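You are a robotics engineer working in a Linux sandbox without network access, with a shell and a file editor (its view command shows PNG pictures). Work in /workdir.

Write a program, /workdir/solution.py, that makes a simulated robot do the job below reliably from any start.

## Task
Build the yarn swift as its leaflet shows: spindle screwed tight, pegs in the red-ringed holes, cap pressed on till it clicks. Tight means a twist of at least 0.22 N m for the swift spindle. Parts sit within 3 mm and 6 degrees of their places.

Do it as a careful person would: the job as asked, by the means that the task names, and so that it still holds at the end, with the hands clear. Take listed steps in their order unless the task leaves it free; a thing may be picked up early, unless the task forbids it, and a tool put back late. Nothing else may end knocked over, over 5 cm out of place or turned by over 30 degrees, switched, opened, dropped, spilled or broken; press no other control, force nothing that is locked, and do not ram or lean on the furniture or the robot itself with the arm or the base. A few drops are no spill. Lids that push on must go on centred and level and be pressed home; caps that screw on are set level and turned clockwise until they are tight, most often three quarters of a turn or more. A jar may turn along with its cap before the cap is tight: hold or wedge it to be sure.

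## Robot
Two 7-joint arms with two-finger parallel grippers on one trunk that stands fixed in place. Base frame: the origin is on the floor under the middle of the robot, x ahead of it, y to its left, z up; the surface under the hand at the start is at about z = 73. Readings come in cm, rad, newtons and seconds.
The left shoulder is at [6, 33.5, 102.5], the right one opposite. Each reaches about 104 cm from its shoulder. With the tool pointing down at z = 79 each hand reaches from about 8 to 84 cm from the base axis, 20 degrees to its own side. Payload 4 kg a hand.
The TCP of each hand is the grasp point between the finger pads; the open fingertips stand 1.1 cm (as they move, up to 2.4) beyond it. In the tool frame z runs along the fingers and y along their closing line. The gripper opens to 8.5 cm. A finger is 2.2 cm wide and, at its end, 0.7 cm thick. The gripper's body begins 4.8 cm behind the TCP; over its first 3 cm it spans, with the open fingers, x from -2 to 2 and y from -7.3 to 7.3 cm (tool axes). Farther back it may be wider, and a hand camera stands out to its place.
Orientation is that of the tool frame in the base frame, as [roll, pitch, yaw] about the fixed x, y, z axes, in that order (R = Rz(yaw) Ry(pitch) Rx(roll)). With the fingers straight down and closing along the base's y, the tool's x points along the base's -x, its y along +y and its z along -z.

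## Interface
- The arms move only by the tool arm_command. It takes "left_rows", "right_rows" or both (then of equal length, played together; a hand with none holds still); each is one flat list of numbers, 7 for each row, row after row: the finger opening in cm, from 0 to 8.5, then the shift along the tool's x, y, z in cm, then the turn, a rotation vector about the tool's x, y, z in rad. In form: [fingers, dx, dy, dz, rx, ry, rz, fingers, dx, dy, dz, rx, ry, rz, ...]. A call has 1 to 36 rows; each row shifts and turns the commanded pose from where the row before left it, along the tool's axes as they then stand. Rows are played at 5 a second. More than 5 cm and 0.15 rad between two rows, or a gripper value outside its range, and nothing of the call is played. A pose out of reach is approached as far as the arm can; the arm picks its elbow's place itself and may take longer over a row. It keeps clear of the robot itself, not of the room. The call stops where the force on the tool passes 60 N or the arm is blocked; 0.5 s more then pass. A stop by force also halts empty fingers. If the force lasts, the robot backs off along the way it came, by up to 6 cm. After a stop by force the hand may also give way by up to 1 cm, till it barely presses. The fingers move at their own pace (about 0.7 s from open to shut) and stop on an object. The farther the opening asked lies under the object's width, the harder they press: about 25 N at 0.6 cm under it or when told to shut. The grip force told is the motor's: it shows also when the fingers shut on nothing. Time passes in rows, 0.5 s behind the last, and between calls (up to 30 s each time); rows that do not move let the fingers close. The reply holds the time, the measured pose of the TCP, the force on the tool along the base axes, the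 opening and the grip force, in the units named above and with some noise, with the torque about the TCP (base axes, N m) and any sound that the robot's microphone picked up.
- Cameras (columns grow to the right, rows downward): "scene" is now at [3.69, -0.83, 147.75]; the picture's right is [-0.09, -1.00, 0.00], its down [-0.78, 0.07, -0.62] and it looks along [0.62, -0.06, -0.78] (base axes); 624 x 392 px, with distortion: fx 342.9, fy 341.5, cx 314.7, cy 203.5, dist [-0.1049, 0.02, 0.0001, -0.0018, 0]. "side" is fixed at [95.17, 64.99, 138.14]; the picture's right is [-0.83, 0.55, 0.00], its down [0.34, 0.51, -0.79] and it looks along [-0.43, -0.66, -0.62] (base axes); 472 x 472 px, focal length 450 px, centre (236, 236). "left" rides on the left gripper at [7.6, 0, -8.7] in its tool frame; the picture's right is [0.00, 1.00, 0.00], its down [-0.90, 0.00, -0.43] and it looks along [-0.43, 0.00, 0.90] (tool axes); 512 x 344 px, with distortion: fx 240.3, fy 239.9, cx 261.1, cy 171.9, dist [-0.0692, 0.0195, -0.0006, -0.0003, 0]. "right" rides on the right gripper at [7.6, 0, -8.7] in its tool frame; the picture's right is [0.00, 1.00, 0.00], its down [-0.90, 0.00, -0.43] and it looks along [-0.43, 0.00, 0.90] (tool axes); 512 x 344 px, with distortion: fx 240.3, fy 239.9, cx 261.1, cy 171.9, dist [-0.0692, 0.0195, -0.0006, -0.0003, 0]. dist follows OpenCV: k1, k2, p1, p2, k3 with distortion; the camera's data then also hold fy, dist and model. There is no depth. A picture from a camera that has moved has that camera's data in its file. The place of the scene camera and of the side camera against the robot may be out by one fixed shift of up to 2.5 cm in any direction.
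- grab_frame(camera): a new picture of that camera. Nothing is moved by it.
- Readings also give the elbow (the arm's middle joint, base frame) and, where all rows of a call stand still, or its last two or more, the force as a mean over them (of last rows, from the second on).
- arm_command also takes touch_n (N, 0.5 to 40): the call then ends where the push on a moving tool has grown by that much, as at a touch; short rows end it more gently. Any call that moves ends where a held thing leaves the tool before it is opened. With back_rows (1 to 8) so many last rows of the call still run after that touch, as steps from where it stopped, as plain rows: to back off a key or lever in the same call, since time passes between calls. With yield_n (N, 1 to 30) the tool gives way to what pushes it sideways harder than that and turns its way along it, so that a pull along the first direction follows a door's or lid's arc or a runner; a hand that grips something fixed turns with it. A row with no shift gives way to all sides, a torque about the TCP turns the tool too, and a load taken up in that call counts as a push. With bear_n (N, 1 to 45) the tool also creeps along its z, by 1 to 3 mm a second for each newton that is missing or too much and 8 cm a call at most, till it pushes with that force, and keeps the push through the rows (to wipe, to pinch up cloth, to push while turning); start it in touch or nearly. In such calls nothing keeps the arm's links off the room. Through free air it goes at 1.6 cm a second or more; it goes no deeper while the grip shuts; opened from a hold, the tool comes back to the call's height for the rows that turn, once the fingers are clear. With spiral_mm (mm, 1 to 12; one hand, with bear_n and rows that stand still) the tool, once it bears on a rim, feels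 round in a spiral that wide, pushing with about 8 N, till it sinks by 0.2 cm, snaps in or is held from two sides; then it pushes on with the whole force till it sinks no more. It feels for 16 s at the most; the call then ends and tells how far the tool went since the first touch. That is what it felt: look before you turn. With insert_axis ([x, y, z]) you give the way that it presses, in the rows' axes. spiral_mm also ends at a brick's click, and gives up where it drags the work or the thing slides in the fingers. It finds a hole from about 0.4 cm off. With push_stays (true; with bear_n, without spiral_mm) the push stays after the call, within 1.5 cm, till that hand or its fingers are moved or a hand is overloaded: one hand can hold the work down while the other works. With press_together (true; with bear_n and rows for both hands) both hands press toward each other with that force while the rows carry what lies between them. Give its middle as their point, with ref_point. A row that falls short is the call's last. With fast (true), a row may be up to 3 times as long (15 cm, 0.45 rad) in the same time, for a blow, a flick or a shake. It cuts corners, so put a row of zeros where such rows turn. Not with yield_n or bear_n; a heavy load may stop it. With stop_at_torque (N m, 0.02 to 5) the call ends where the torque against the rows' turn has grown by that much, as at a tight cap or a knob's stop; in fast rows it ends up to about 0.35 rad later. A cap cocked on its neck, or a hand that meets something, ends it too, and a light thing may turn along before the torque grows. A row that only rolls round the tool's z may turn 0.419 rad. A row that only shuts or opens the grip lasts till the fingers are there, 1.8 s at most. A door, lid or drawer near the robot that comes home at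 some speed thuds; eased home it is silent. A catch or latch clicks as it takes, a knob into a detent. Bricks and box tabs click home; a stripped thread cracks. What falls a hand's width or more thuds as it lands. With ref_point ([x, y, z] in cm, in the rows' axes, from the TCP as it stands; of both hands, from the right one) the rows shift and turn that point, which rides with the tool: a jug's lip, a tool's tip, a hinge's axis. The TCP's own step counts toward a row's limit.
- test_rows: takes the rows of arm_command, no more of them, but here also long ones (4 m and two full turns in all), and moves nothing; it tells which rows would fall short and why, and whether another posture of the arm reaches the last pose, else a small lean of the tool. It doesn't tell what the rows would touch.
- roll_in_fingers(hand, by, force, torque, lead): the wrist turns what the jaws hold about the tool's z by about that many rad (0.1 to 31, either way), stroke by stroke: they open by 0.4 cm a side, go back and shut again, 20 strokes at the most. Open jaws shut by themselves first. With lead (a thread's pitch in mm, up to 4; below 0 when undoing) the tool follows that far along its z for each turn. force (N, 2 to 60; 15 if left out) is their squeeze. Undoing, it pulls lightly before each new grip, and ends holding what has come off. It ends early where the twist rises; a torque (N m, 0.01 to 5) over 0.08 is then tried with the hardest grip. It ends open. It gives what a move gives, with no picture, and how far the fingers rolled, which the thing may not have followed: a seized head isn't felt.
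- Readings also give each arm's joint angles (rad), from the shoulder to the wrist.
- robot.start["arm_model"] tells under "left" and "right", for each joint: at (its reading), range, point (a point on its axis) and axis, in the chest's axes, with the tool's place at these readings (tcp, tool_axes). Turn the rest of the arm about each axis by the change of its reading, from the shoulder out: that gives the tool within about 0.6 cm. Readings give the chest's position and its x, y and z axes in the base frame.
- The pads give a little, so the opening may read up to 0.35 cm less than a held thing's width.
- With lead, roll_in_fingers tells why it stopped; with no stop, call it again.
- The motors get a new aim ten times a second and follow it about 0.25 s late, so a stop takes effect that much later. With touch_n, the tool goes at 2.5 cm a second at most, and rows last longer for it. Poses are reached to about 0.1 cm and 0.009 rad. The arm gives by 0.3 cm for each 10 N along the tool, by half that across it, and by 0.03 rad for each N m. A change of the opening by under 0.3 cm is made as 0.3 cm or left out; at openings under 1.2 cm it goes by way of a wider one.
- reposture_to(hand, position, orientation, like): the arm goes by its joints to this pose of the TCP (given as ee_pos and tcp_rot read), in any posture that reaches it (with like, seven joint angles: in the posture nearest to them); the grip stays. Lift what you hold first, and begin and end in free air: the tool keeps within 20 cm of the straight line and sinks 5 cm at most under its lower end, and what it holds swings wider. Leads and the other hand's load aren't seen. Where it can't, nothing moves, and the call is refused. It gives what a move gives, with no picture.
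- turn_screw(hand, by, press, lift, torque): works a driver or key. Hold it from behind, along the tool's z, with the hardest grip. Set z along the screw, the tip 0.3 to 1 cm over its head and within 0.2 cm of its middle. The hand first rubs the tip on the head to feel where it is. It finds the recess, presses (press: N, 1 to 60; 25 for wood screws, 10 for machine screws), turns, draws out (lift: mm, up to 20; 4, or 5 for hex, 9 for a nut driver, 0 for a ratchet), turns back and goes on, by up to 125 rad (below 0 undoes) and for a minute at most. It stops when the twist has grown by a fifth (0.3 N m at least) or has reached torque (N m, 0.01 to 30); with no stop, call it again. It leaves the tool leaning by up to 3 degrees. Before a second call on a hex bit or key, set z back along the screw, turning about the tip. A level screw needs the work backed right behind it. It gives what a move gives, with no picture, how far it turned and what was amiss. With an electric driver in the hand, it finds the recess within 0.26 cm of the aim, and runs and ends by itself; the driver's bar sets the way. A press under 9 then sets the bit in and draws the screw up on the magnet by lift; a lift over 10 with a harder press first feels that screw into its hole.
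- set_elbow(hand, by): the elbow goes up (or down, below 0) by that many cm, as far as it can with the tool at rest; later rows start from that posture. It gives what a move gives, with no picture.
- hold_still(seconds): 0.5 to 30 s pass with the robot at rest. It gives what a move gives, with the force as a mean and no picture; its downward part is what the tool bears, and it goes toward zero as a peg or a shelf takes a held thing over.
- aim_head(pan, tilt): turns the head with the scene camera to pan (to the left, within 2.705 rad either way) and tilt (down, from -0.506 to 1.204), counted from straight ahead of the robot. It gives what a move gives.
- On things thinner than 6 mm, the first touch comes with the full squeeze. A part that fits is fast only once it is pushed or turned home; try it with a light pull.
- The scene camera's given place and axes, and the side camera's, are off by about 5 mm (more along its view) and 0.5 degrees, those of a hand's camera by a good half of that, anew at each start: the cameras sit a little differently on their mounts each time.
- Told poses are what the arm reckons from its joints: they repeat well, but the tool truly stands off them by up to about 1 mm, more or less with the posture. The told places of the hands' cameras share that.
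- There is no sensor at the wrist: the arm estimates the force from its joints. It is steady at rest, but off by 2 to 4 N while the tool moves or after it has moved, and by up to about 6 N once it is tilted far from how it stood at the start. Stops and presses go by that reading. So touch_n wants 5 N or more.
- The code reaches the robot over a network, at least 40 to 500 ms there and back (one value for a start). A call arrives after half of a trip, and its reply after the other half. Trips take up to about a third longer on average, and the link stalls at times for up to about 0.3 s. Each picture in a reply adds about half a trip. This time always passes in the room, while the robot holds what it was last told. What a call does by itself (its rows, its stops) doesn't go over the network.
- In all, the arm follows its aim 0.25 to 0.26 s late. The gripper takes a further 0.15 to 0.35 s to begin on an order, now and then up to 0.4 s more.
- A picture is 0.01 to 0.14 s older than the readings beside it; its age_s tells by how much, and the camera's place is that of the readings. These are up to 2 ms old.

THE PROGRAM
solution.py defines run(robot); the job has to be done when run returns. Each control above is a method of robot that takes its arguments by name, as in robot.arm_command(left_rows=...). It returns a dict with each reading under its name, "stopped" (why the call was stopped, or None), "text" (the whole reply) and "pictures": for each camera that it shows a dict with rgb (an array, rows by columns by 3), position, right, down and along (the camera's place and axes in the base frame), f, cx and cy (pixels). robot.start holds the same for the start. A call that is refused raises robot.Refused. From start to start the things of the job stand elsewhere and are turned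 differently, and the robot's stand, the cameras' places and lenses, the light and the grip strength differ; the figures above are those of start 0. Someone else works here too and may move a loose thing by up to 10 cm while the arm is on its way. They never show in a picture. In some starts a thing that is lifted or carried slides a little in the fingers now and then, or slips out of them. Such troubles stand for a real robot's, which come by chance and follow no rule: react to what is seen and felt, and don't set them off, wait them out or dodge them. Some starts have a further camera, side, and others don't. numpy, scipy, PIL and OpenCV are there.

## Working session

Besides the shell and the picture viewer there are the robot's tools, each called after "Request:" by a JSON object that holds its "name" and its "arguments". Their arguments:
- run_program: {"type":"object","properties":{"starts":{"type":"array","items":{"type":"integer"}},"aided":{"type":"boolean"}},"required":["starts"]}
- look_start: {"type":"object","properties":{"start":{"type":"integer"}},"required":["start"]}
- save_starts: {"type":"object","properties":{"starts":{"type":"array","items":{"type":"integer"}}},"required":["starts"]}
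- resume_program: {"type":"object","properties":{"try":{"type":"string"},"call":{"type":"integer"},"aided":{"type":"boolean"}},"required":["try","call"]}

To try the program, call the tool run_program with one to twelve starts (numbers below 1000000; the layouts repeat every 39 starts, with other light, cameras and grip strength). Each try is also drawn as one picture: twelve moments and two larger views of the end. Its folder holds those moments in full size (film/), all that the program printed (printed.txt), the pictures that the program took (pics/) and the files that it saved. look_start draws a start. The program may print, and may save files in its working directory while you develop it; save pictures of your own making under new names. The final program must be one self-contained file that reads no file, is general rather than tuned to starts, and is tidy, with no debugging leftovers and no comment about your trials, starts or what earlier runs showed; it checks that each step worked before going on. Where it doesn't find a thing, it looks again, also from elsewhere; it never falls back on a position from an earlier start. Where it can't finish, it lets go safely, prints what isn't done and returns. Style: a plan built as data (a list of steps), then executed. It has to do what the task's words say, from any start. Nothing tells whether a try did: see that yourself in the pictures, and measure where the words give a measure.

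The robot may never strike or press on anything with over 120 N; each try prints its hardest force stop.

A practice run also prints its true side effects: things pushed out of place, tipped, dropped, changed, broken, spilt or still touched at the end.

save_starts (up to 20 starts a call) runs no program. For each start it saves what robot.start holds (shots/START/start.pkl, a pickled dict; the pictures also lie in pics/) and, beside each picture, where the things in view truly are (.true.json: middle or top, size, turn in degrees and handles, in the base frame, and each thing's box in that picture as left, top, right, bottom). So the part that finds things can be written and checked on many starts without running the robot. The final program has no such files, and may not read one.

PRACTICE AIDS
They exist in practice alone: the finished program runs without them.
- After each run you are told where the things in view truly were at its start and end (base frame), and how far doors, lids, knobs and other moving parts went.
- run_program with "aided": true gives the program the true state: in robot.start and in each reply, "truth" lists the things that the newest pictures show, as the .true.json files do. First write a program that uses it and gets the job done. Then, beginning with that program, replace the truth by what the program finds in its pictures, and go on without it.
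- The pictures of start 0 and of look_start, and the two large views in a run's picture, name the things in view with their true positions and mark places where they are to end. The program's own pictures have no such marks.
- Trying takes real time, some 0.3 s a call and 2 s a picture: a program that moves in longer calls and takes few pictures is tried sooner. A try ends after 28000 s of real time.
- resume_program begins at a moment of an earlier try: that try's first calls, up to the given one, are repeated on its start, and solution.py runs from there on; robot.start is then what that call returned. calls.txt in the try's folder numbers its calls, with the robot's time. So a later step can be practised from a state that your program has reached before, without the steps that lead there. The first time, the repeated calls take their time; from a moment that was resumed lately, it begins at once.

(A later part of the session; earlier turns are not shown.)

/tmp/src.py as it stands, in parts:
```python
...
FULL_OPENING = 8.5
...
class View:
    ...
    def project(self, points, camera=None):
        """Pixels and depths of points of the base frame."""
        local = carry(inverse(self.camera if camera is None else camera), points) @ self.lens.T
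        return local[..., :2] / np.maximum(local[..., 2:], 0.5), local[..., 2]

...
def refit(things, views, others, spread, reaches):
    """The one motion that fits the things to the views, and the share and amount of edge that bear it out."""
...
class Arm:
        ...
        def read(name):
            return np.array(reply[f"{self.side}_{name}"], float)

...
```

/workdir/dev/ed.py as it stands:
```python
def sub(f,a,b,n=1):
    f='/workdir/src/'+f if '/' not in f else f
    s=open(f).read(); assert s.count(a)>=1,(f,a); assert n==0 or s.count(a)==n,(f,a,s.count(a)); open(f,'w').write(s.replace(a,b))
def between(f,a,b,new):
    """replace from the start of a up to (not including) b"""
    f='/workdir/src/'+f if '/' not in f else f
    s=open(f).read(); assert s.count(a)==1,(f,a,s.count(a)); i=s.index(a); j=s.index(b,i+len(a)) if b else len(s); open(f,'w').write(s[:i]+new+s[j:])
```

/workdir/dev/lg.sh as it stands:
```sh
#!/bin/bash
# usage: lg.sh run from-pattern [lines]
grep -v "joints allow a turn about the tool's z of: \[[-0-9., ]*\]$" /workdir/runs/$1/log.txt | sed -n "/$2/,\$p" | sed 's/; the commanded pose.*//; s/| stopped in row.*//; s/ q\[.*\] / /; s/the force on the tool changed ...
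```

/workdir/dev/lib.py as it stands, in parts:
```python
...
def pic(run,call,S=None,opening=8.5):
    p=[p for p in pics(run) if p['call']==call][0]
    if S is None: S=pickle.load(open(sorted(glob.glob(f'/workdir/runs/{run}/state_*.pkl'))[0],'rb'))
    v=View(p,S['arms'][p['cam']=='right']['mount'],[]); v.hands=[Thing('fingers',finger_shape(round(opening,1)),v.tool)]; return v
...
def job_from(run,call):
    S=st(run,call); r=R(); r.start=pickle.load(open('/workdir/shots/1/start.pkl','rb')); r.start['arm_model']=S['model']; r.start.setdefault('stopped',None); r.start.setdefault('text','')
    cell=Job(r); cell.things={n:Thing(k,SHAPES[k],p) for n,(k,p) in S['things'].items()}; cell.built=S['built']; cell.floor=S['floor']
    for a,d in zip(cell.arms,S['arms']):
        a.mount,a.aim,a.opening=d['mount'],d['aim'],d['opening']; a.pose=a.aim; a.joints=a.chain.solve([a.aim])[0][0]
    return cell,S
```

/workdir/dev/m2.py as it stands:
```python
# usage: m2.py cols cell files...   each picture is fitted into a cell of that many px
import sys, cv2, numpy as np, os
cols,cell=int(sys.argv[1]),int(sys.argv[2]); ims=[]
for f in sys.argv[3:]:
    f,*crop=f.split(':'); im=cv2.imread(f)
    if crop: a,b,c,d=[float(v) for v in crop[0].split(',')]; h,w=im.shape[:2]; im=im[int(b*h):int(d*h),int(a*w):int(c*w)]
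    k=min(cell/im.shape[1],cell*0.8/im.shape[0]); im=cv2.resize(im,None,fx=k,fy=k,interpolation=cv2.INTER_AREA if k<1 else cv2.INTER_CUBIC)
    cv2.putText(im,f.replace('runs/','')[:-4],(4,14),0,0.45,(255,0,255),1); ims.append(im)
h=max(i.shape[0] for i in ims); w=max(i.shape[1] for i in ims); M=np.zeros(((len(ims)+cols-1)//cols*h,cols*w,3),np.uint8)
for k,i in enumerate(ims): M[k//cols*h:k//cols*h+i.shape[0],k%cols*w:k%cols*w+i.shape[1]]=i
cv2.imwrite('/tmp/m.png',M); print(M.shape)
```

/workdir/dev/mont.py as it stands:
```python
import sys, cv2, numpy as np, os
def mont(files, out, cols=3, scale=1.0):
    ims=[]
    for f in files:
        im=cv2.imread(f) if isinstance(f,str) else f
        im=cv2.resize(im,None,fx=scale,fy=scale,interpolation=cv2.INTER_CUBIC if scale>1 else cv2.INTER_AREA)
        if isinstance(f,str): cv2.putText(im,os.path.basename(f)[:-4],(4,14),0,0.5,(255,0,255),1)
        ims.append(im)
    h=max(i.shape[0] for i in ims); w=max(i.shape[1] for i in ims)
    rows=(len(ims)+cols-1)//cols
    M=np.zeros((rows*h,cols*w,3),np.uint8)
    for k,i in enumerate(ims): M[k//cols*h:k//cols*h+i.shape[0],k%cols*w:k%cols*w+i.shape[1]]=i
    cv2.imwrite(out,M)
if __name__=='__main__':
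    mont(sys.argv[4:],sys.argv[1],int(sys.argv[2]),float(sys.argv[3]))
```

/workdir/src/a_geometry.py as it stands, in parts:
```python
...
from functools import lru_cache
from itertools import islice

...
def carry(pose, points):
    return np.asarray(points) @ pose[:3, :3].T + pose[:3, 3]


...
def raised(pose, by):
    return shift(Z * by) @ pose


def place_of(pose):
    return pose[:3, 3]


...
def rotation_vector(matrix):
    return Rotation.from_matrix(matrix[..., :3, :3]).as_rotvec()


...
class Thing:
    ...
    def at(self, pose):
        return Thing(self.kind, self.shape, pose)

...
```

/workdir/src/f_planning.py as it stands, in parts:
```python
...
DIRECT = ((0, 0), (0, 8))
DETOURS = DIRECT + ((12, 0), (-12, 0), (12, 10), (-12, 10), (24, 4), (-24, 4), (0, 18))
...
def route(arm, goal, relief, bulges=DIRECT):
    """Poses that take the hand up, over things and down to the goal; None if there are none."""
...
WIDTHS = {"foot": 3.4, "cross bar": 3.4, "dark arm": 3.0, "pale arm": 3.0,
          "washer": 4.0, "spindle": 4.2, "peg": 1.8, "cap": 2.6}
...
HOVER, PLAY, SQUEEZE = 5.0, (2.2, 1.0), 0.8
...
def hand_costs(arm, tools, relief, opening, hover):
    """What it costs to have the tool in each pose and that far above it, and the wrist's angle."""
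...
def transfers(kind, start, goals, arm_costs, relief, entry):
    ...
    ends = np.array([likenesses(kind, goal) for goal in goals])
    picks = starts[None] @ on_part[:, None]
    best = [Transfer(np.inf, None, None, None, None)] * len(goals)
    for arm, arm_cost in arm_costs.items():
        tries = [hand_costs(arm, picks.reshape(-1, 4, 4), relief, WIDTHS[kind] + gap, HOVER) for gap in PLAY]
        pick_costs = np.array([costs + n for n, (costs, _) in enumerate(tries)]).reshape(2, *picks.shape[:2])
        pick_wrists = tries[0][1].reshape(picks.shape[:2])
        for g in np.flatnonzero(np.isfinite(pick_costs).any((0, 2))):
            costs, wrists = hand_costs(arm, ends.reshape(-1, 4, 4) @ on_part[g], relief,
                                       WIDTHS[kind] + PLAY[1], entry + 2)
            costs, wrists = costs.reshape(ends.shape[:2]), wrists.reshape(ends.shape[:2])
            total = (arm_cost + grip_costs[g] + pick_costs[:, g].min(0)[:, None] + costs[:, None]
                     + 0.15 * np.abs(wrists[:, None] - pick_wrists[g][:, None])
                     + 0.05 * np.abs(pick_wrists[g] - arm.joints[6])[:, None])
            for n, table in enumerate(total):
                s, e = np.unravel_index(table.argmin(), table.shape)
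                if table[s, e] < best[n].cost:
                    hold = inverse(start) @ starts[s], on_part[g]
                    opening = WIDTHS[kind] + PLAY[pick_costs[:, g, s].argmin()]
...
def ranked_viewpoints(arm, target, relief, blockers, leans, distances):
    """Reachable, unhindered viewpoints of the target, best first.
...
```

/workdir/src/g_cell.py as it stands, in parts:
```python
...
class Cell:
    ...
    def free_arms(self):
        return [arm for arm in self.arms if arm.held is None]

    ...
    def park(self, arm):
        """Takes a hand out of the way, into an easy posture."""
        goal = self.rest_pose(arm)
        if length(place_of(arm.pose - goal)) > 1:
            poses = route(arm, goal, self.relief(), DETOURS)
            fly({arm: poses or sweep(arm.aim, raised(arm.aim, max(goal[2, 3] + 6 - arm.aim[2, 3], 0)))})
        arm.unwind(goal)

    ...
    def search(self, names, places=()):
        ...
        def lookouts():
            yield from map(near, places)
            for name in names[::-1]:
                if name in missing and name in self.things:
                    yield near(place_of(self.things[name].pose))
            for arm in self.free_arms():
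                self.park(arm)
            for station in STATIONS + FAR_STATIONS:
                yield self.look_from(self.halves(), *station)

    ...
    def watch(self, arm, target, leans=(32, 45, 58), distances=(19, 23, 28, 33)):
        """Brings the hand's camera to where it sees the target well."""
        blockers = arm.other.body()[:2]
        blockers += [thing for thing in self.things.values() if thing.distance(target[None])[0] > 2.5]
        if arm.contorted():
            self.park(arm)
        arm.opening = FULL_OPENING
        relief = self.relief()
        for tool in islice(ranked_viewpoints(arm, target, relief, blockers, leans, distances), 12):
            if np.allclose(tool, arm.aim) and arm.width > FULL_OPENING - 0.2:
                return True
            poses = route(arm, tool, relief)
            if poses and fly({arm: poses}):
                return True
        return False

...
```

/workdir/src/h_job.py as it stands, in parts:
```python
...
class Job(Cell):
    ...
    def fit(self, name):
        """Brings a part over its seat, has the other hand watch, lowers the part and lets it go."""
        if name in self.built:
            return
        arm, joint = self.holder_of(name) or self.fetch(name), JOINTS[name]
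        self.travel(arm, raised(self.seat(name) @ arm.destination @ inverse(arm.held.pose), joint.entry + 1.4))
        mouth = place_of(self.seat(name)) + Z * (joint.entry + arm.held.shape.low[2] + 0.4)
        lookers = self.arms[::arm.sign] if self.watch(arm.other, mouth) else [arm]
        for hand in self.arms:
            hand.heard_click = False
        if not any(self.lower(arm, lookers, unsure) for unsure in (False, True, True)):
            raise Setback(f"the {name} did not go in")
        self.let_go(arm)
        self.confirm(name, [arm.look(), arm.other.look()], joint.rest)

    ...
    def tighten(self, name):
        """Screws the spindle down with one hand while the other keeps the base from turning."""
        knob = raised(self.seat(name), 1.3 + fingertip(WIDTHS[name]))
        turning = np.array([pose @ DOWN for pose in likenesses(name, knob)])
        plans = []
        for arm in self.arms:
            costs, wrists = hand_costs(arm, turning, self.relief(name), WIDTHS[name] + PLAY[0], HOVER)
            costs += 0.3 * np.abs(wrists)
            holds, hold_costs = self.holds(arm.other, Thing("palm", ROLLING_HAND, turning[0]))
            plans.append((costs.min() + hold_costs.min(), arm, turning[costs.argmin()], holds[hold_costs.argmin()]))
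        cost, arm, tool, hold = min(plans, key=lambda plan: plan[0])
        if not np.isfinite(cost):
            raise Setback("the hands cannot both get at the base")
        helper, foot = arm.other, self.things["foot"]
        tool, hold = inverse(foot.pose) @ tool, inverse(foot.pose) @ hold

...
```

```bash
cd /workdir && cat > /tmp/e.py <<'EOF'
exec(open('/workdir/dev/ed.py').read())
sub('f_planning.py','''            costs, wrists = hand_costs(arm, ends.reshape(-1, 4, 4) @ on_part[g], relief,
                                       WIDTHS[kind] + PLAY[1], entry + 2)
            costs, wrists''','''            tools = ends.reshape(-1, 4, 4) @ on_part[g]
            costs, wrists = hand_costs(arm, tools, relief, WIDTHS[kind] + PLAY[1], entry + 2)
            if entry:
                # A hand that leans in from the other's side leaves that one no room to watch.
                costs += 5 * np.maximum(arm.sign * tools[:, 1, 2], 0)
            costs, wrists''')
sub('g_cell.py','''        for tool in islice(ranked_viewpoints(arm, target, relief, blockers, leans, distances), 12):
            if np.allclose(tool, arm.aim) and arm.width > FULL_OPENING - 0.2:
                return True
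            poses = route(arm, tool, relief)
''','''        tools = list(islice(ranked_viewpoints(arm, target, relief, blockers, leans, distances), 10))
        for bulges, tool in product((DIRECT, DETOURS), tools):
            if np.allclose(tool, arm.aim) and arm.width > FULL_OPENING - 0.2:
                return True
            poses = route(arm, tool, relief, bulges)
''')
sub('a_geometry.py','from itertools import islice','from itertools import islice, product')
sub('h_job.py','''        lookers = self.arms[::arm.sign] if self.watch(arm.other, mouth) else [arm]
''','''        watched = self.watch(arm.other, mouth) or self.watch(arm.other, mouth, (20, 42, 64), (30, 38, 46))
        lookers = [arm, arm.other] if watched else [arm]
''')
sub('g_cell.py','''            for arm in self.free_arms():
                self.park(arm)
            for station''','''            for arm in self.arms:
                self.park(arm)
            for station''')
EOF
python3 /tmp/e.py
cat > /tmp/t.py <<'EOF'
exec(open('/workdir/dev/lib.py').read())
cell,S=job_from('022_start26',48)
for call in (69,76):
    v=pic('022_start26',call,opening=4.1)
    for up in (0,0.8,1.4):
        things=[cell.things[n].at(raised(cell.things[n].pose,up)) for n in ('foot','cross bar')]
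        m,sh,am=refit(things,[v],[], (0.3,0.3,0.2,0.03,0.03,0.03),(12,4,3,2))
        c=place_of(things[0].pose); print(call,up,(carry(m,c)-c).round(2),rotation_vector(m).round(3),round(sh,2),round(am))
EOF
python3 /tmp/t.py; grep -h "^lower" -c runs/022*/log.txt | tr '\n' ' '; cat runs/022_start7[02]/printed.txt
```

```text
69 0 [ 0.12 -0.21  0.04] [-0.    -0.001 -0.001] 0.84 214
69 0.8 [ 0.07 -0.09 -0.71] [0.002 0.001 0.001] 0.77 177
69 1.4 [ 0.22 -0.27  0.1 ] [ 0.04   0.003 -0.006] 0.36 93
76 0 [ 0.11 -0.32  0.44] [-0.041 -0.034  0.002] 0.2 52
76 0.8 [-0.02 -0.16  0.04] [ 0.005  0.004 -0.001] 0.57 144
76 1.4 [-0.15  0.15 -0.41] [-0.011  0.001 -0.015] 0.51 111
10 11 3 0 10 14 0 15 10 10 10 10 pale arm (fit): the pale arm did not go in
sim time 834.4 calls 343
peg 1 (fit): the peg 1 did not go in
sim time 839.4 calls 344
```

```bash
cd /workdir && dev/lg.sh 022_start70 "^fit pale arm" 75 | cut -c1-260
```

```text
fit pale arm
pick pale arm [right cost 0.2 open 5.2]
  #132 t463.8 r n13  p[48.41, -34.59, 81.36] w5.25 F[-0.7, 1.5, -1.7] M[-0.37, 0.04, -0.12] 
locate pale arm 
     fit24 locate [-0.008 -0.062  0.    -0.     0.     0.002] pale:274/325
  #134 t465.3 r n2  p[48.33, -34.71, 80.46] w5.25 F[-1.2, 1.3, -1.1] M[-0.32, -0.01, 0.09]  
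  #135 t468.0 r n10 {'touch_n': 8} p[48.35, -34.67, 76.48] w5.25 F[-2.2, 0.4, -1.8] M[-0.13, -0.17, -0.05] 
  #136 t470.1 r n1  p[48.37, -34.67, 76.51] w3.01 F[-3.1, 0.9, -2.3] M[-0.13, -0.25, -0.06]  
  #137 t471.8 r n5  p[48.42, -34.64, 79.48] w3.01 F[-2.3, 1.4, -4.0] M[-0.32, -0.33, -0.02]  
park left
  #138 t476.3 l n18  p[43.19, 46.06, 99.95] w4.03 F[1.8, -0.8, 0.0] M[0.04, 0.28, -0.15] 
  #139 t479.5 r n12  p[61.54, -12.18, 85.88] w3.01 F[-3.2, 0.3, -2.1] M[0.01, -0.35, -0.19] 
watch left 
  #140 t484.9 l n17  p[55.69, -1.58, 84.25] w8.5 F[1.4, -0.7, 1.6] M[-0.03, 0.35, -0.16] 
lower right  
compare pale arm     
     fit25 compare [-0.006 -0.008 -0.061 -0.     0.     0.007] [ 0.048 -0.025  0.061 -0.     0.     0.003] [-0.022  0.003  0.096 -0.002  0.002  0.002] pale:141/159 dark:293/347 spin:0/0 pale:373/424 dark:224/310 spin:34/54
  #143 t487.5 r n3  p[61.64, -12.35, 84.82] w3.01 F[-3.3, 3.5, -1.1] M[-0.68, -0.37, -0.11]  
  #144 t488.6 r n2  p[61.65, -12.3, 84.87] w3.01 F[-2.5, 2.1, -2.5] M[-0.5, -0.39, -0.18]  
compare pale arm     
     fit26 compare [-0.002  0.     0.001  0.002 -0.    -0.   ] [0.014 0.017 0.064 0.    0.    0.   ] [-0.021 -0.021  0.108 -0.002  0.001  0.002] pale:140/158 dark:223/266 spin:0/0 pale:423/470 dark:215/303 spin:20/41
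  #147 t490.8 r n2  p[61.66, -12.33, 84.85] w3.01 F[-1.4, 1.3, -3.4] M[-0.11, -0.03, 0.04]  
  #148 t492.9 r n20 {'touch_n': 6} p[61.65, -12.31, 84.19] w3.01 F[-2.0, 1.9, -2.7] M[-0.4, -0.17, -0.07] stopped in row 7: TOUCH
  #149 t494.4 r n4  p[61.67, -12.32, 85.42] w3.01 F[-1.6, 0.3, -5.5] M[-0.32, 0.07, -0.21]  
lower right  
compare pale arm     
     fit27 compare [-0.008 -0.002  0.007 -0.    -0.002  0.   ] [ 0.009 -0.001  0.037 -0.     0.    -0.   ] [-0.023 -0.023  0.06  -0.002  0.002  0.002] pale:140/158 dark:256/306 spin:0/0 pale:400/448 dark:227/312 spin:28/47
  #152 t496.7 r n2  p[61.66, -12.28, 84.86] w3.01 F[-0.3, 2.2, -2.7] M[-0.48, 0.1, 0.01]  
compare pale arm     
     fit28 compare [ 0.011  0.003 -0.022 -0.002  0.001 -0.   ] [ 0.003 -0.029  0.05   0.001  0.     0.001] [-0.052 -0.01   0.081 -0.003  0.001  0.002] pale:140/159 dark:226/262 spin:0/0 pale:425/477 dark:220/303 spin:22/44
  #155 t500.0 r n20 {'touch_n': 6} p[61.69, -12.29, 84.29] w3.01 F[-3.7, -1.1, -2.0] M[-0.09, -0.26, 0.01] stopped in row 8: TOUCH
  #156 t501.5 r n4  p[61.63, -12.26, 85.28] w3.01 F[-1.0, 1.2, -5.8] M[-0.21, -0.21, 0.0]  
lower right  
compare pale arm     
     fit29 compare [-0.001 -0.002  0.011  0.002  0.    -0.   ] [-0.001 -0.001  0.056  0.     0.    -0.   ] [-0.047 -0.007  0.099 -0.002  0.001  0.002] pale:139/158 dark:261/303 spin:0/0 pale:398/446 dark:222/311 spin:26/47
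  #159 t503.7 r n2  p[61.74, -12.28, 84.88] w3.01 F[-1.0, -0.2, -3.6] M[0.05, -0.12, -0.09]  
  #160 t504.9 r n2  p[61.65, -12.27, 84.91] w3.01 F[-3.5, 0.5, -3.3] M[-0.17, -0.36, -0.16]  
compare pale arm     
     fit30 compare [-0.006  0.002  0.005 -0.001 -0.    -0.   ] [-0.009  0.012  0.048  0.001  0.     0.   ] [-0.031 -0.008  0.086 -0.003  0.001  0.002] pale:140/158 dark:222/264 spin:0/0 pale:421/470 dark:217/304 spin:21/43
  #163 t507.1 r n2  p[61.62, -12.37, 84.85] w3.01 F[-3.2, 1.5, -3.8] M[-0.19, -0.22, -0.12]  
  #164 t508.2 r n2  p[61.7, -12.27, 84.84] w3.01 F[-1.6, 0.5, -5.1] M[-0.05, -0.23, -0.13]  
  #165 t510.3 r n20 {'touch_n': 6} p[61.71, -12.32, 84.33] w3.01 F[-1.6, 0.4, -2.5] M[-0.16, -0.04, 0.02] stopped in row 7: TOUCH
  #166 t511.8 r n4  p[61.69, -12.31, 85.34] w3.01 F[-2.1, 0.9, -5.8] M[0.0, -0.21, -0.25]  
  SETBACK in fit: the pale arm did not go in
recover pale arm
  #167 t513.7 l n6  p[55.68, -1.58, 89.29] w8.5 F[0.4, -2.4, 0.3] M[0.1, 0.12, 0.18]  
  #168 t515.6 r n6  p[61.68, -12.31, 90.32] w3.01 F[-1.2, -0.1, -4.8] M[-0.11, -0.02, -0.14]  
search  
watch left   
find_again foot 
locate foot 
     fit31 locate [ 0.072 -0.014 -0.064  0.    -0.     0.   ] [-0.009  0.001  0.    -0.     0.     0.002] foot:90/97 cros:91/97 spin:39/68 wash:18/24
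find_again dark arm 
locate dark arm 
     fit32 locate [-0.013  0.04  -0.046 -0.    -0.    -0.002] dark:371/464
put_down right
set_down right 
park left
  #170 t520.9 l n17  p[43.06, 46.03, 99.85] w8.5 F[1.6, -2.6, 0.3] M[0.32, 0.13, -0.01] 
  #171 t524.8 r n15  p[62.84, 8.46, 78.48] w3.01 F[-2.8, 0.3, -5.2] M[-0.05, -0.17, -0.09] 
  #172 t528.0 r n13 {'touch_n': 6} p[62.89, 8.24, 76.54] w3.01 F[-1.5, 0.1, -0.6] M[-0.15, -0.41, -0.19] stopped in row 13: TOUCH
let_go right
  #173 t529.4 r n1  p[62.89, 8.24, 76.54] w4.03 F[-1.5, 0.2, -1.0] M[-0.1, -0.35, -0.19]  
  #174 t531.3 r n6  p[62.9, 8.26, 81.52] w4.03 F[-1.8, 0.0, -3.1] M[0.0, -0.22, 0.04]  
fit pale arm
pick pale arm [right cost 1.2 open 5.2]
  #175 t534.5 r n6  p[62.9, 8.33, 81.38] w5.25 F[-3.0, -0.2, -2.7] M[-0.12, -0.32, -0.09]  
locate pale arm 
     fit33 locate [-0.143 -0.047  0.     0.     0.     0.004] pale:260/324
  #177 t536.0 r n2  p[62.79, 8.22, 80.44] w5.25 F[-2.3, -0.4, -1.4] M[0.02, -0.17, -0.13]  
  #178 t538.8 r n10 {'touch_n': 8} p[62.74, 8.23, 76.48] w5.25 F[-1.8, 1.1, 0.1] M[-0.21, -0.06, -0.03] 
  #179 t540.9 r n1  p[62.75, 8.25, 76.52] w3.01 F[-1.8, 1.5, -0.5] M[-0.32, -0.11, 0.02]  
  #180 t542.6 r n5  p[62.81, 8.22, 79.43] w3.01 F[-2.6, 0.9, -4.0] M[-0.2, -0.21, -0.18]  
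  #181 t546.4 r n15  p[61.64, -12.28, 86.04] w3.01 F[-2.5, 0.6, -3.7] M[-0.24, -0.34, -0.17] 
watch left 
```

```bash
cd /workdir && dev/lg.sh 022_start70 "#181 t" 22 | cut -c1-260; python3 dev/m2.py 2 800 runs/022_start70/fit026_*.jpg runs/022_start70/fit035_*.jpg
```

```text
  #181 t546.4 r n15  p[61.64, -12.28, 86.04] w3.01 F[-2.5, 0.6, -3.7] M[-0.24, -0.34, -0.17] 
watch left 
  #182 t551.0 l n17  p[55.73, -1.62, 84.54] w8.5 F[0.8, -0.9, 1.3] M[0.09, 0.17, -0.01] 
lower right  
compare pale arm     
     fit34 compare [ 0.113 -0.005 -0.09   0.    -0.002  0.001] [ 0.061 -0.029  0.046  0.     0.     0.001] [-0.043 -0.012  0.085 -0.003  0.002  0.001] pale:138/159 dark:308/358 spin:0/0 pale:375/428 dark:229/324 spin:38/64
  #185 t553.7 r n4  p[61.54, -12.37, 84.76] w3.01 F[-2.5, 0.1, -3.3] M[-0.08, -0.35, -0.06]  
  #186 t554.8 r n2  p[61.66, -12.36, 84.89] w3.01 F[-2.7, 1.3, -4.3] M[-0.19, -0.36, -0.07]  
  #187 t555.9 r n2  p[61.65, -12.36, 84.84] w3.01 F[-2.8, 1.3, -4.3] M[-0.18, -0.35, -0.06]  
compare pale arm     
     fit35 compare [-0.     0.    -0.006  0.001  0.001  0.   ] [ 0.006 -0.025  0.054  0.     0.     0.   ] [-0.062  0.001  0.105 -0.002  0.001  0.001] pale:139/160 dark:216/256 spin:0/0 pale:442/492 dark:233/312 spin:26/43
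  #190 t558.1 r n2  p[61.51, -12.4, 84.82] w3.01 F[-3.0, 0.3, -3.9] M[-0.08, -0.37, -0.17]  
  #191 t559.2 r n2  p[61.54, -12.41, 84.84] w3.01 F[-1.5, 0.1, -4.3] M[-0.04, -0.09, -0.06]  
  #192 t560.3 r n2  p[61.56, -12.41, 84.83] w3.01 F[-1.4, 0.2, -4.3] M[-0.05, -0.08, -0.07]  
  #193 t562.6 r n20 {'touch_n': 6} p[61.57, -12.37, 84.27] w3.01 F[-1.0, -0.5, -2.4] M[-0.09, 0.13, 0.01] stopped in row 8: TOUCH
  #194 t564.1 r n4  p[61.62, -12.35, 85.22] w3.01 F[-1.9, 0.9, -5.3] M[-0.26, -0.14, -0.07]  
lower right  
compare pale arm     
     fit36 compare [ 0.001  0.    -0.     0.001 -0.    -0.   ] [-0.025  0.015  0.064  0.001  0.     0.001] [-0.034  0.007  0.109 -0.002  0.001  0.002] pale:140/159 dark:249/298 spin:0/0 pale:423/470 dark:236/320 spin:29/47
  #197 t566.4 r n2  p[61.52, -12.4, 84.8] w3.01 F[-2.5, 0.7, -3.3] M[-0.1, -0.21, -0.07]  
compare pale arm     
     fit37 compare [ 0.008  0.001 -0.02  -0.001 -0.     0.   ] [ 0.013 -0.006  0.049  0.001  0.    -0.   ] [-0.047 -0.002  0.104 -0.002  0.001  0.002] pale:137/158 dark:210/251 spin:0/0 pale:434/481 dark:234/313 spin:25/43
(1066, 1600, 3)
```

View /tmp/m.png

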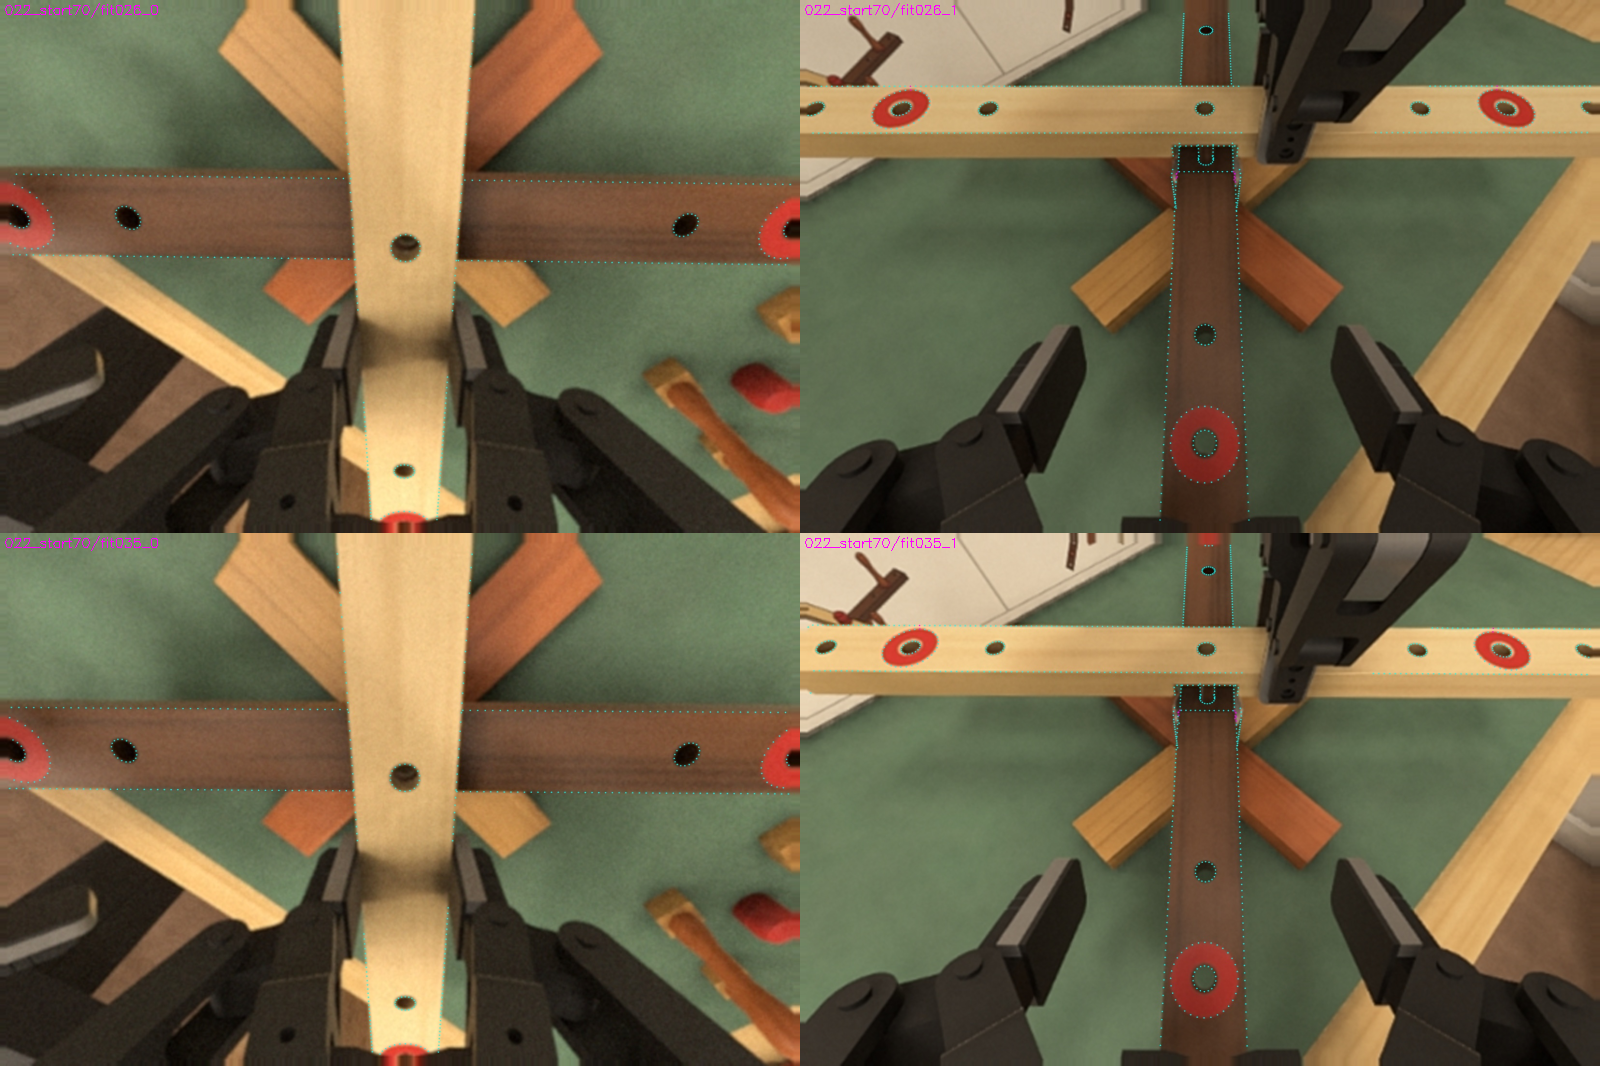

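```bash
cd /workdir && dev/lg.sh 022_start70 "#197 t" 14 | cut -c1-200 | grep -v "fit[0-9]\|compare"; echo; dev/lg.sh 022_start72 "^fit peg 1" 75 | cut -c1-240 | tail -62
```

```text
  #197 t566.4 r n2  p[61.52, -12.4, 84.8] w3.01 F[-2.5, 0.7, -3.3] M[-0.1, -0.21, -0.07]  
  #200 t568.5 r n2  p[61.54, -12.41, 84.79] w3.01 F[-3.3, 1.1, -2.9] M[-0.17, -0.25, -0.11]  
  #201 t569.7 r n2  p[61.63, -12.31, 84.84] w3.01 F[-2.2, 1.3, -3.0] M[-0.11, -0.23, -0.19]  
  #202 t570.8 r n2  p[61.61, -12.35, 84.85] w3.01 F[-3.6, 1.7, -4.7] M[-0.39, -0.32, -0.13]  
  #203 t575.5 r n20 {'touch_n': 6} p[61.6, -12.38, 82.29] w3.01 F[-3.4, 0.2, -1.9] M[-0.3, -0.19, -0.21] stopped in row 20: TOUCH
let_go right
  #204 t576.9 r n1  p[61.6, -12.38, 82.28] w4.03 F[-3.3, 0.5, -2.5] M[-0.29, -0.2, -0.22]  
  #205 t578.8 r n6  p[61.59, -12.43, 87.28] w4.03 F[-2.4, 1.7, -3.2] M[-0.27, -0.15, -0.13]  
=== fit pale arm at call 207
      foot       [63.99 -9.87 73.83]  89.7

  #158 t495.9 l n12  p[47.72, 28.02, 83.34] w8.48 F[1.1, 1.9, -0.1] M[-0.11, 0.44, 0.0] 
lower right  
compare peg 1     
     fit30 compare [ 0.007  0.021 -0.025 -0.002  0.017 -0.   ] [-0.002 -0.021 -0.015 -0.     0.001 -0.001] [ 0.    -0.     0.216  0.    -0.     0.   ] [-0.088 -0.063 -0.056 -0.001  0.     0.001] [-0.     0.     0.151 -0.    -0.   
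  #161 t498.7 r n4  p[50.64, 16.73, 90.62] w1.77 F[0.5, -0.9, 0.6] M[0.2, 0.36, 0.14]  
  #162 t499.8 r n2  p[50.74, 16.75, 90.68] w1.77 F[0.0, -1.2, 1.0] M[0.14, 0.2, -0.03]  
  #163 t501.0 r n2  p[50.7, 16.71, 90.65] w1.77 F[0.6, -0.8, 0.7] M[0.16, 0.32, -0.02]  
compare peg 1     
     fit31 compare [ 0.01   0.008 -0.004  0.001 -0.    -0.   ] [ 0.018  0.02   0.005 -0.     0.001 -0.   ] [-0.   -0.    0.17  0.   -0.   -0.  ] [-0.103 -0.07  -0.029 -0.     0.     0.   ] [ 0.     0.     0.165 -0.    -0.    -0.  
  #166 t503.4 r n2  p[50.59, 16.75, 90.71] w1.77 F[0.4, 0.0, 1.3] M[0.07, 0.2, 0.1]  
  #167 t504.5 r n2  p[50.61, 16.78, 90.55] w1.77 F[0.2, -0.1, 0.5] M[0.18, 0.07, 0.1]  
  #168 t505.7 r n2  p[50.7, 16.68, 90.71] w1.77 F[0.3, -0.3, 0.1] M[0.08, 0.13, 0.22]  
  #169 t509.4 r n15 {'touch_n': 6} p[50.65, 16.72, 88.86] w1.77 F[0.8, 0.8, 1.1] M[0.25, 0.42, 0.11] 
yields right peg 1
     fit32 yields [-0.136 -0.095 -0.468 -0.046 -0.052 -0.009] dark:183/305
  #171 t512.1 r n7  p[50.69, 16.7, 90.99] w1.77 F[0.2, 0.3, -1.6] M[0.15, 0.21, 0.05]  
lower right  
compare peg 1     
     fit33 compare [ 0.014 -0.006 -0.055  0.005  0.003  0.   ] [-0.011  0.026 -0.011 -0.     0.001  0.001] [-0.     0.     0.271 -0.    -0.    -0.   ] [-0.101 -0.07  -0.035 -0.     0.     0.   ] [ 0.   0.   0.1  0.  -0.  -0. ] peg
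  #174 t514.5 r n2  p[50.65, 16.64, 90.68] w1.77 F[0.6, 0.1, -0.2] M[0.01, 0.21, 0.02]  
  #175 t515.6 r n2  p[50.64, 16.72, 90.54] w1.77 F[0.3, -0.5, -0.4] M[0.17, 0.06, -0.01]  
compare peg 1     
     fit34 compare [ 0.011  0.003 -0.005  0.001 -0.005  0.   ] [ 0.023 -0.002 -0.01  -0.     0.001 -0.   ] [-0.     0.     0.258 -0.    -0.    -0.   ] [-0.106 -0.06  -0.043 -0.     0.     0.   ] [ 0.     0.     0.111 -0.    -0.   
  #178 t517.9 r n2  p[50.61, 16.69, 90.59] w1.77 F[1.4, 0.0, -0.3] M[-0.1, 0.14, -0.03]  
  #179 t521.4 r n14 {'touch_n': 6} p[50.57, 16.69, 88.75] w1.77 F[0.1, 0.4, 1.9] M[0.08, 0.27, 0.03] 
yields right peg 1
     fit35 yields [-0.103 -0.031 -0.25  -0.063 -0.063 -0.   ] dark:192/298
  #181 t524.1 r n7  p[50.61, 16.59, 90.94] w1.77 F[0.8, -0.8, -0.4] M[0.32, 0.32, -0.05]  
lower right  
compare peg 1     
     fit36 compare [-0.032 -0.005  0.051  0.003  0.006  0.   ] [-0.011  0.036 -0.015 -0.     0.001  0.004] [-0.     0.     0.236 -0.    -0.    -0.   ] [-0.09  -0.069 -0.043 -0.     0.     0.001] [ 0.     0.     0.108  0.    -0.   
  #184 t526.6 r n2  p[50.61, 16.76, 90.57] w1.77 F[0.4, -1.2, 0.1] M[0.24, 0.16, 0.13]  
  #185 t527.7 r n2  p[50.64, 16.66, 90.73] w1.77 F[0.5, -1.0, 0.1] M[0.13, 0.14, 0.1]  
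compare peg 1     
     fit37 compare [ 0.014  0.006 -0.006  0.    -0.004  0.   ] [ 0.025  0.015 -0.001 -0.     0.002  0.   ] [-0.     0.     0.218  0.    -0.    -0.   ] [-0.109 -0.069 -0.033 -0.    -0.     0.001] [ 0.     0.     0.098 -0.    -0.   
  #188 t530.1 r n2  p[50.61, 16.71, 90.68] w1.77 F[1.0, -0.9, -0.1] M[0.25, 0.18, -0.02]  
  #189 t531.3 r n2  p[50.59, 16.67, 90.61] w1.77 F[1.2, -1.0, -0.2] M[0.27, 0.2, -0.03]  
  #190 t532.5 r n2  p[50.67, 16.66, 90.63] w1.77 F[1.5, -0.2, -0.5] M[0.11, 0.2, 0.05]  
  #191 t536.1 r n14 {'touch_n': 6} p[50.6, 16.64, 88.83] w1.77 F[-0.7, 1.9, 1.3] M[0.29, 0.45, 0.06] 
yields right peg 1
     fit38 yields [-0.144 -0.112 -0.531 -0.049 -0.054 -0.007] dark:185/345
  #193 t538.8 r n7  p[50.68, 16.58, 90.98] w1.77 F[1.7, -0.7, -1.8] M[0.12, 0.48, -0.06]  
  SETBACK in fit: the peg 1 did not go in
recover peg 1
  #194 t540.8 l n6  p[47.72, 28.02, 88.33] w8.48 F[0.7, 0.4, 0.0] M[0.04, 0.22, -0.1]  
  #195 t542.7 r n6  p[50.7, 16.57, 95.98] w1.77 F[1.1, -1.4, 0.2] M[0.3, 0.3, -0.09]  
search  
watch left   
watch left   
  #196 t546.4 l n8  p[56.14, 23.4, 83.35] w8.48 F[0.2, 1.4, 1.5] M[0.1, 0.18, 0.0]  
find_again foot 
locate foot 
     fit39 locate [ 0.114  0.102 -0.007  0.     0.     0.002] [ 0.006  0.001  0.     0.    -0.     0.007] foot:56/72 cros:31/43 spin:36/61 wash:3/4
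find_again dark arm 
locate dark arm 
     fit40 locate [ 0.005 -0.036  0.002 -0.     0.     0.008] [-0.011 -0.001 -0.     0.    -0.    -0.001] dark:270/290 pale:276/315
put_down right
fit peg 1
park left
  #198 t551.4 l n16  p[42.96, 45.94, 99.82] w8.48 F[0.1, 1.0, -0.6] M[0.01, -0.07, 0.12] 
  #199 t553.4 r n6  p[50.61, 16.39, 91.7] w1.77 F[1.2, -0.9, -0.1] M[0.22, 0.3, 0.05]  
watch left 
```

```bash
cd /workdir && dev/lg.sh 022_start72 "#199 t" 24 | cut -c1-330 ; python3 dev/m2.py 3 560 runs/022_start72/fit034_*.jpg runs/022_start72/fit035_*.jpg runs/022_start72/fit042_*.jpg runs/022_start72/fit043_0.jpg
```

```text
  #199 t553.4 r n6  p[50.61, 16.39, 91.7] w1.77 F[1.2, -0.9, -0.1] M[0.22, 0.3, 0.05]  
watch left 
  #200 t557.0 l n12  p[47.75, 27.92, 83.29] w8.48 F[1.2, -0.9, 0.2] M[0.15, 0.25, -0.04] 
lower right  
compare peg 1     
     fit41 compare [-0.003 -0.002 -0.013  0.002  0.01   0.   ] [ 0.036  0.164 -0.008 -0.     0.002  0.   ] [-0.    -0.     0.252  0.    -0.    -0.   ] [-0.126 -0.073 -0.01  -0.001 -0.     0.001] [-0.     0.     0.076  0.    -0.   
  #203 t559.6 r n3  p[50.53, 16.6, 90.65] w1.77 F[0.8, 0.4, -0.9] M[-0.01, 0.17, 0.09]  
  #204 t560.8 r n2  p[50.61, 16.63, 90.67] w1.77 F[0.6, 0.4, -1.4] M[0.2, 0.05, 0.04]  
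  #205 t562.0 r n2  p[50.48, 16.64, 90.64] w1.77 F[0.9, 0.1, -0.9] M[0.1, 0.17, -0.02]  
compare peg 1     
     fit42 compare [-0.002  0.002  0.014 -0.001 -0.006  0.   ] [ 0.021 -0.032  0.007 -0.     0.001 -0.   ] [-0.     0.     0.226 -0.     0.     0.   ] [-0.111 -0.042  0.005 -0.    -0.     0.   ] [0.    0.    0.082 0.    0.    0.  
  #208 t566.7 r n14 {'touch_n': 6} p[50.49, 16.59, 88.77] w1.77 F[0.8, 1.0, 2.8] M[0.34, 0.45, 0.2] 
yields right peg 1
     fit43 yields [-0.096 -0.056 -0.26  -0.063 -0.072 -0.009] dark:201/308
  #210 t569.4 r n7  p[50.54, 16.57, 90.96] w1.77 F[1.2, -0.4, 0.0] M[0.26, 0.35, -0.08]  
lower right  
compare peg 1     
     fit44 compare [ 0.004 -0.004 -0.007  0.002  0.004  0.   ] [-0.04  -0.021 -0.007 -0.     0.002 -0.001] [-0.    -0.     0.208  0.     0.     0.   ] [-0.086 -0.066  0.    -0.    -0.     0.001] [-0.    0.    0.13 -0.   -0.   -0. 
  #213 t571.9 r n2  p[50.54, 16.55, 90.65] w1.77 F[1.1, -1.2, 0.4] M[0.29, 0.3, -0.08]  
compare peg 1     
     fit45 compare [-0.018  0.001  0.018 -0.    -0.002  0.   ] [ 0.043  0.038 -0.021 -0.     0.001 -0.   ] [-0.     0.     0.257 -0.    -0.    -0.   ] [-0.138 -0.067 -0.015  0.     0.     0.001] [0.    0.    0.114 0.    0.    0.  
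  #216 t576.8 r n15 {'touch_n': 6} p[50.51, 16.55, 88.79] w1.77 F[-0.2, -0.2, 1.2] M[0.48, 0.39, 0.01] 
yields right peg 1
     fit46 yields [-0.126 -0.099 -0.499 -0.048 -0.054 -0.002] dark:184/306
(896, 1680, 3)
```

View /tmp/m.png

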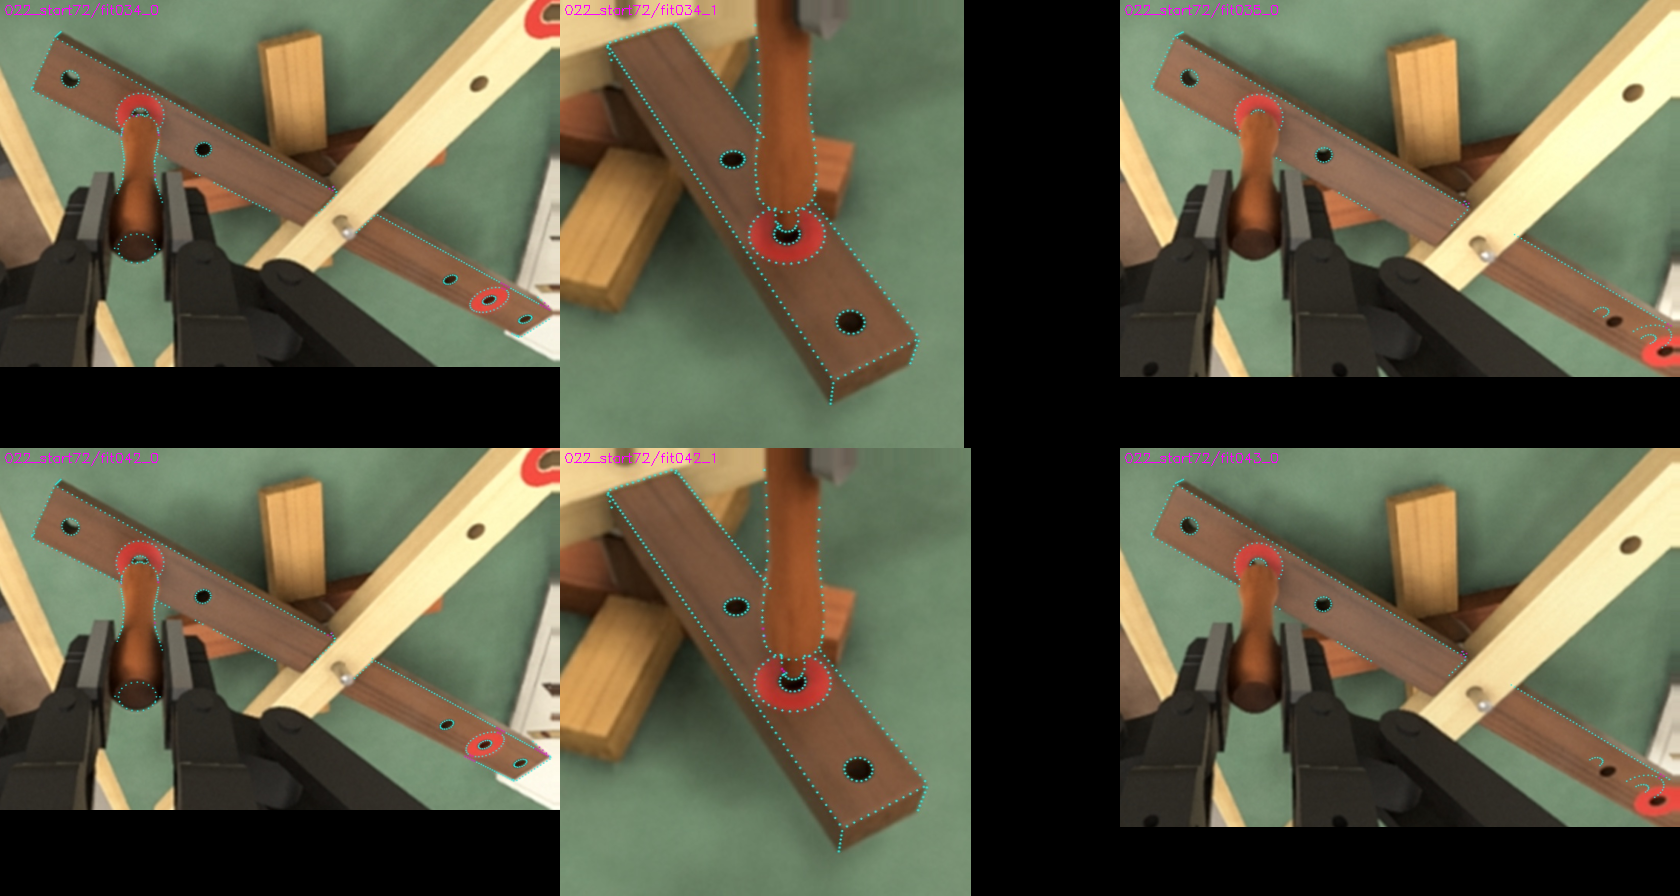

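```bash
cd /workdir && dev/lg.sh 022_start72 "#216 t" 24 | cut -c1-200 | grep -v "^compare"; cat > /tmp/t.py <<'EOF'
exec(open('/workdir/dev/lib.py').read())
run='022_start72'
calls=sorted(int(f.split('_')[-1][:-4]) for f in glob.glob(f'runs/{run}/state_*.pkl')); print(calls)
cell,S=job_from(run,max(c for c in calls if c<150))
seat=cell.seat('peg 1'); ims=[]
for c in (176,177,206,207,214,215):
    v=pic(run,c); e=place_of(v.camera)-place_of(seat); print(c,e.round(1),np.degrees(np.arctan2(e[1],e[0])).round())
    px,_=v.project(place_of(seat)[None]+Z*1.0); x,y=px[0].astype(int)
    im=cv2.resize((255*(np.clip(v.image[y-40:y+40,x-35:x+35,::-1],0,255)/255)**0.6).astype(np.uint8),None,fx=6,fy=6,interpolation=cv2.INTER_CUBIC); ims.append(im)
cv2.imwrite('/tmp/m.png',np.vstack([np.hstack(ims[0::2]),np.hstack(ims[1::2])]))
EOF
python3 /tmp/t.py
```

```text
  #216 t576.8 r n15 {'touch_n': 6} p[50.51, 16.55, 88.79] w1.77 F[-0.2, -0.2, 1.2] M[0.48, 0.39, 0.01] 
yields right peg 1
     fit46 yields [-0.126 -0.099 -0.499 -0.048 -0.054 -0.002] dark:184/306
  #218 t579.4 r n7  p[50.58, 16.51, 91.02] w1.77 F[1.3, -1.1, -0.4] M[0.16, 0.3, 0.0]  
lower right  
     fit47 compare [ 0.001 -0.003 -0.01   0.002  0.005  0.   ] [-0.023  0.093 -0.007 -0.     0.001  0.008] [-0.    -0.     0.236  0.    -0.     0.   ] [-0.109 -0.068 -0.004 -0.    -0.     0.001] [ 0. 
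  #221 t581.9 r n2  p[50.43, 16.47, 90.59] w1.77 F[1.5, -0.4, 0.0] M[0.02, 0.32, 0.1]  
  #222 t583.0 r n2  p[50.55, 16.6, 90.61] w1.77 F[2.0, -0.8, -0.2] M[0.18, 0.45, 0.21]  
  #223 t584.2 r n2  p[50.42, 16.57, 90.62] w1.77 F[1.7, -1.0, -0.7] M[0.21, 0.45, 0.14]  
     fit48 compare [ 0.006  0.005  0.017 -0.003 -0.003  0.   ] [ 0.037  0.007 -0.013 -0.     0.001 -0.   ] [-0.     0.     0.183  0.     0.     0.   ] [-0.131 -0.057 -0.014 -0.    -0.     0.   ] [ 0. 
  #226 t586.5 r n2  p[50.55, 16.47, 90.62] w1.77 F[1.1, -1.0, -1.0] M[0.25, 0.32, 0.18]  
  #227 t587.6 r n2  p[50.45, 16.48, 90.63] w1.77 F[0.9, -0.8, -1.1] M[0.2, 0.22, 0.2]  
  #228 t588.8 r n2  p[50.45, 16.57, 90.62] w1.77 F[0.7, -1.3, -1.3] M[0.29, 0.26, 0.21]  
  #229 t592.4 r n14 {'touch_n': 6} p[50.46, 16.54, 88.71] w1.77 F[1.9, -0.8, 1.1] M[0.21, 0.56, 0.15] 
yields right peg 1
     fit49 yields [ 0.    -0.    -0.005 -0.011 -0.015  0.003] dark:323/358
let_go right
  #231 t594.2 r n1  p[50.44, 16.52, 88.66] w2.81 F[1.9, -1.4, 0.7] M[0.29, 0.51, 0.11]  
  #232 t596.1 r n6  p[50.4, 16.45, 93.71] w2.81 F[-0.3, 0.3, -0.1] M[0.14, 0.09, 0.06]  
     fit50 compare [-0.017 -0.005  0.112 -0.003 -0.006 -0.   ] [ 0.002  0.061  0.008 -0.     0.001  0.008] [ 0.     0.    -0.148  0.     0.     0.   ] [-0.091 -0.049  0.01   0.     0.     0.001] [ 0. 
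=== fit peg 1 at call 234
[13, 24, 42, 68, 86, 107, 130, 149, 234, 262, 284, 303, 329, 338, 342, 344]
176 [ 2.2  7.1 17.8] 73.0
177 [-3.6 12.9 13.9] 105.0
206 [ 2.   7.2 17.9] 75.0
207 [-3.5 12.8 13.9] 105.0
214 [ 2.   7.  17.9] 74.0
215 [-3.5 12.8 13.9] 105.0
```

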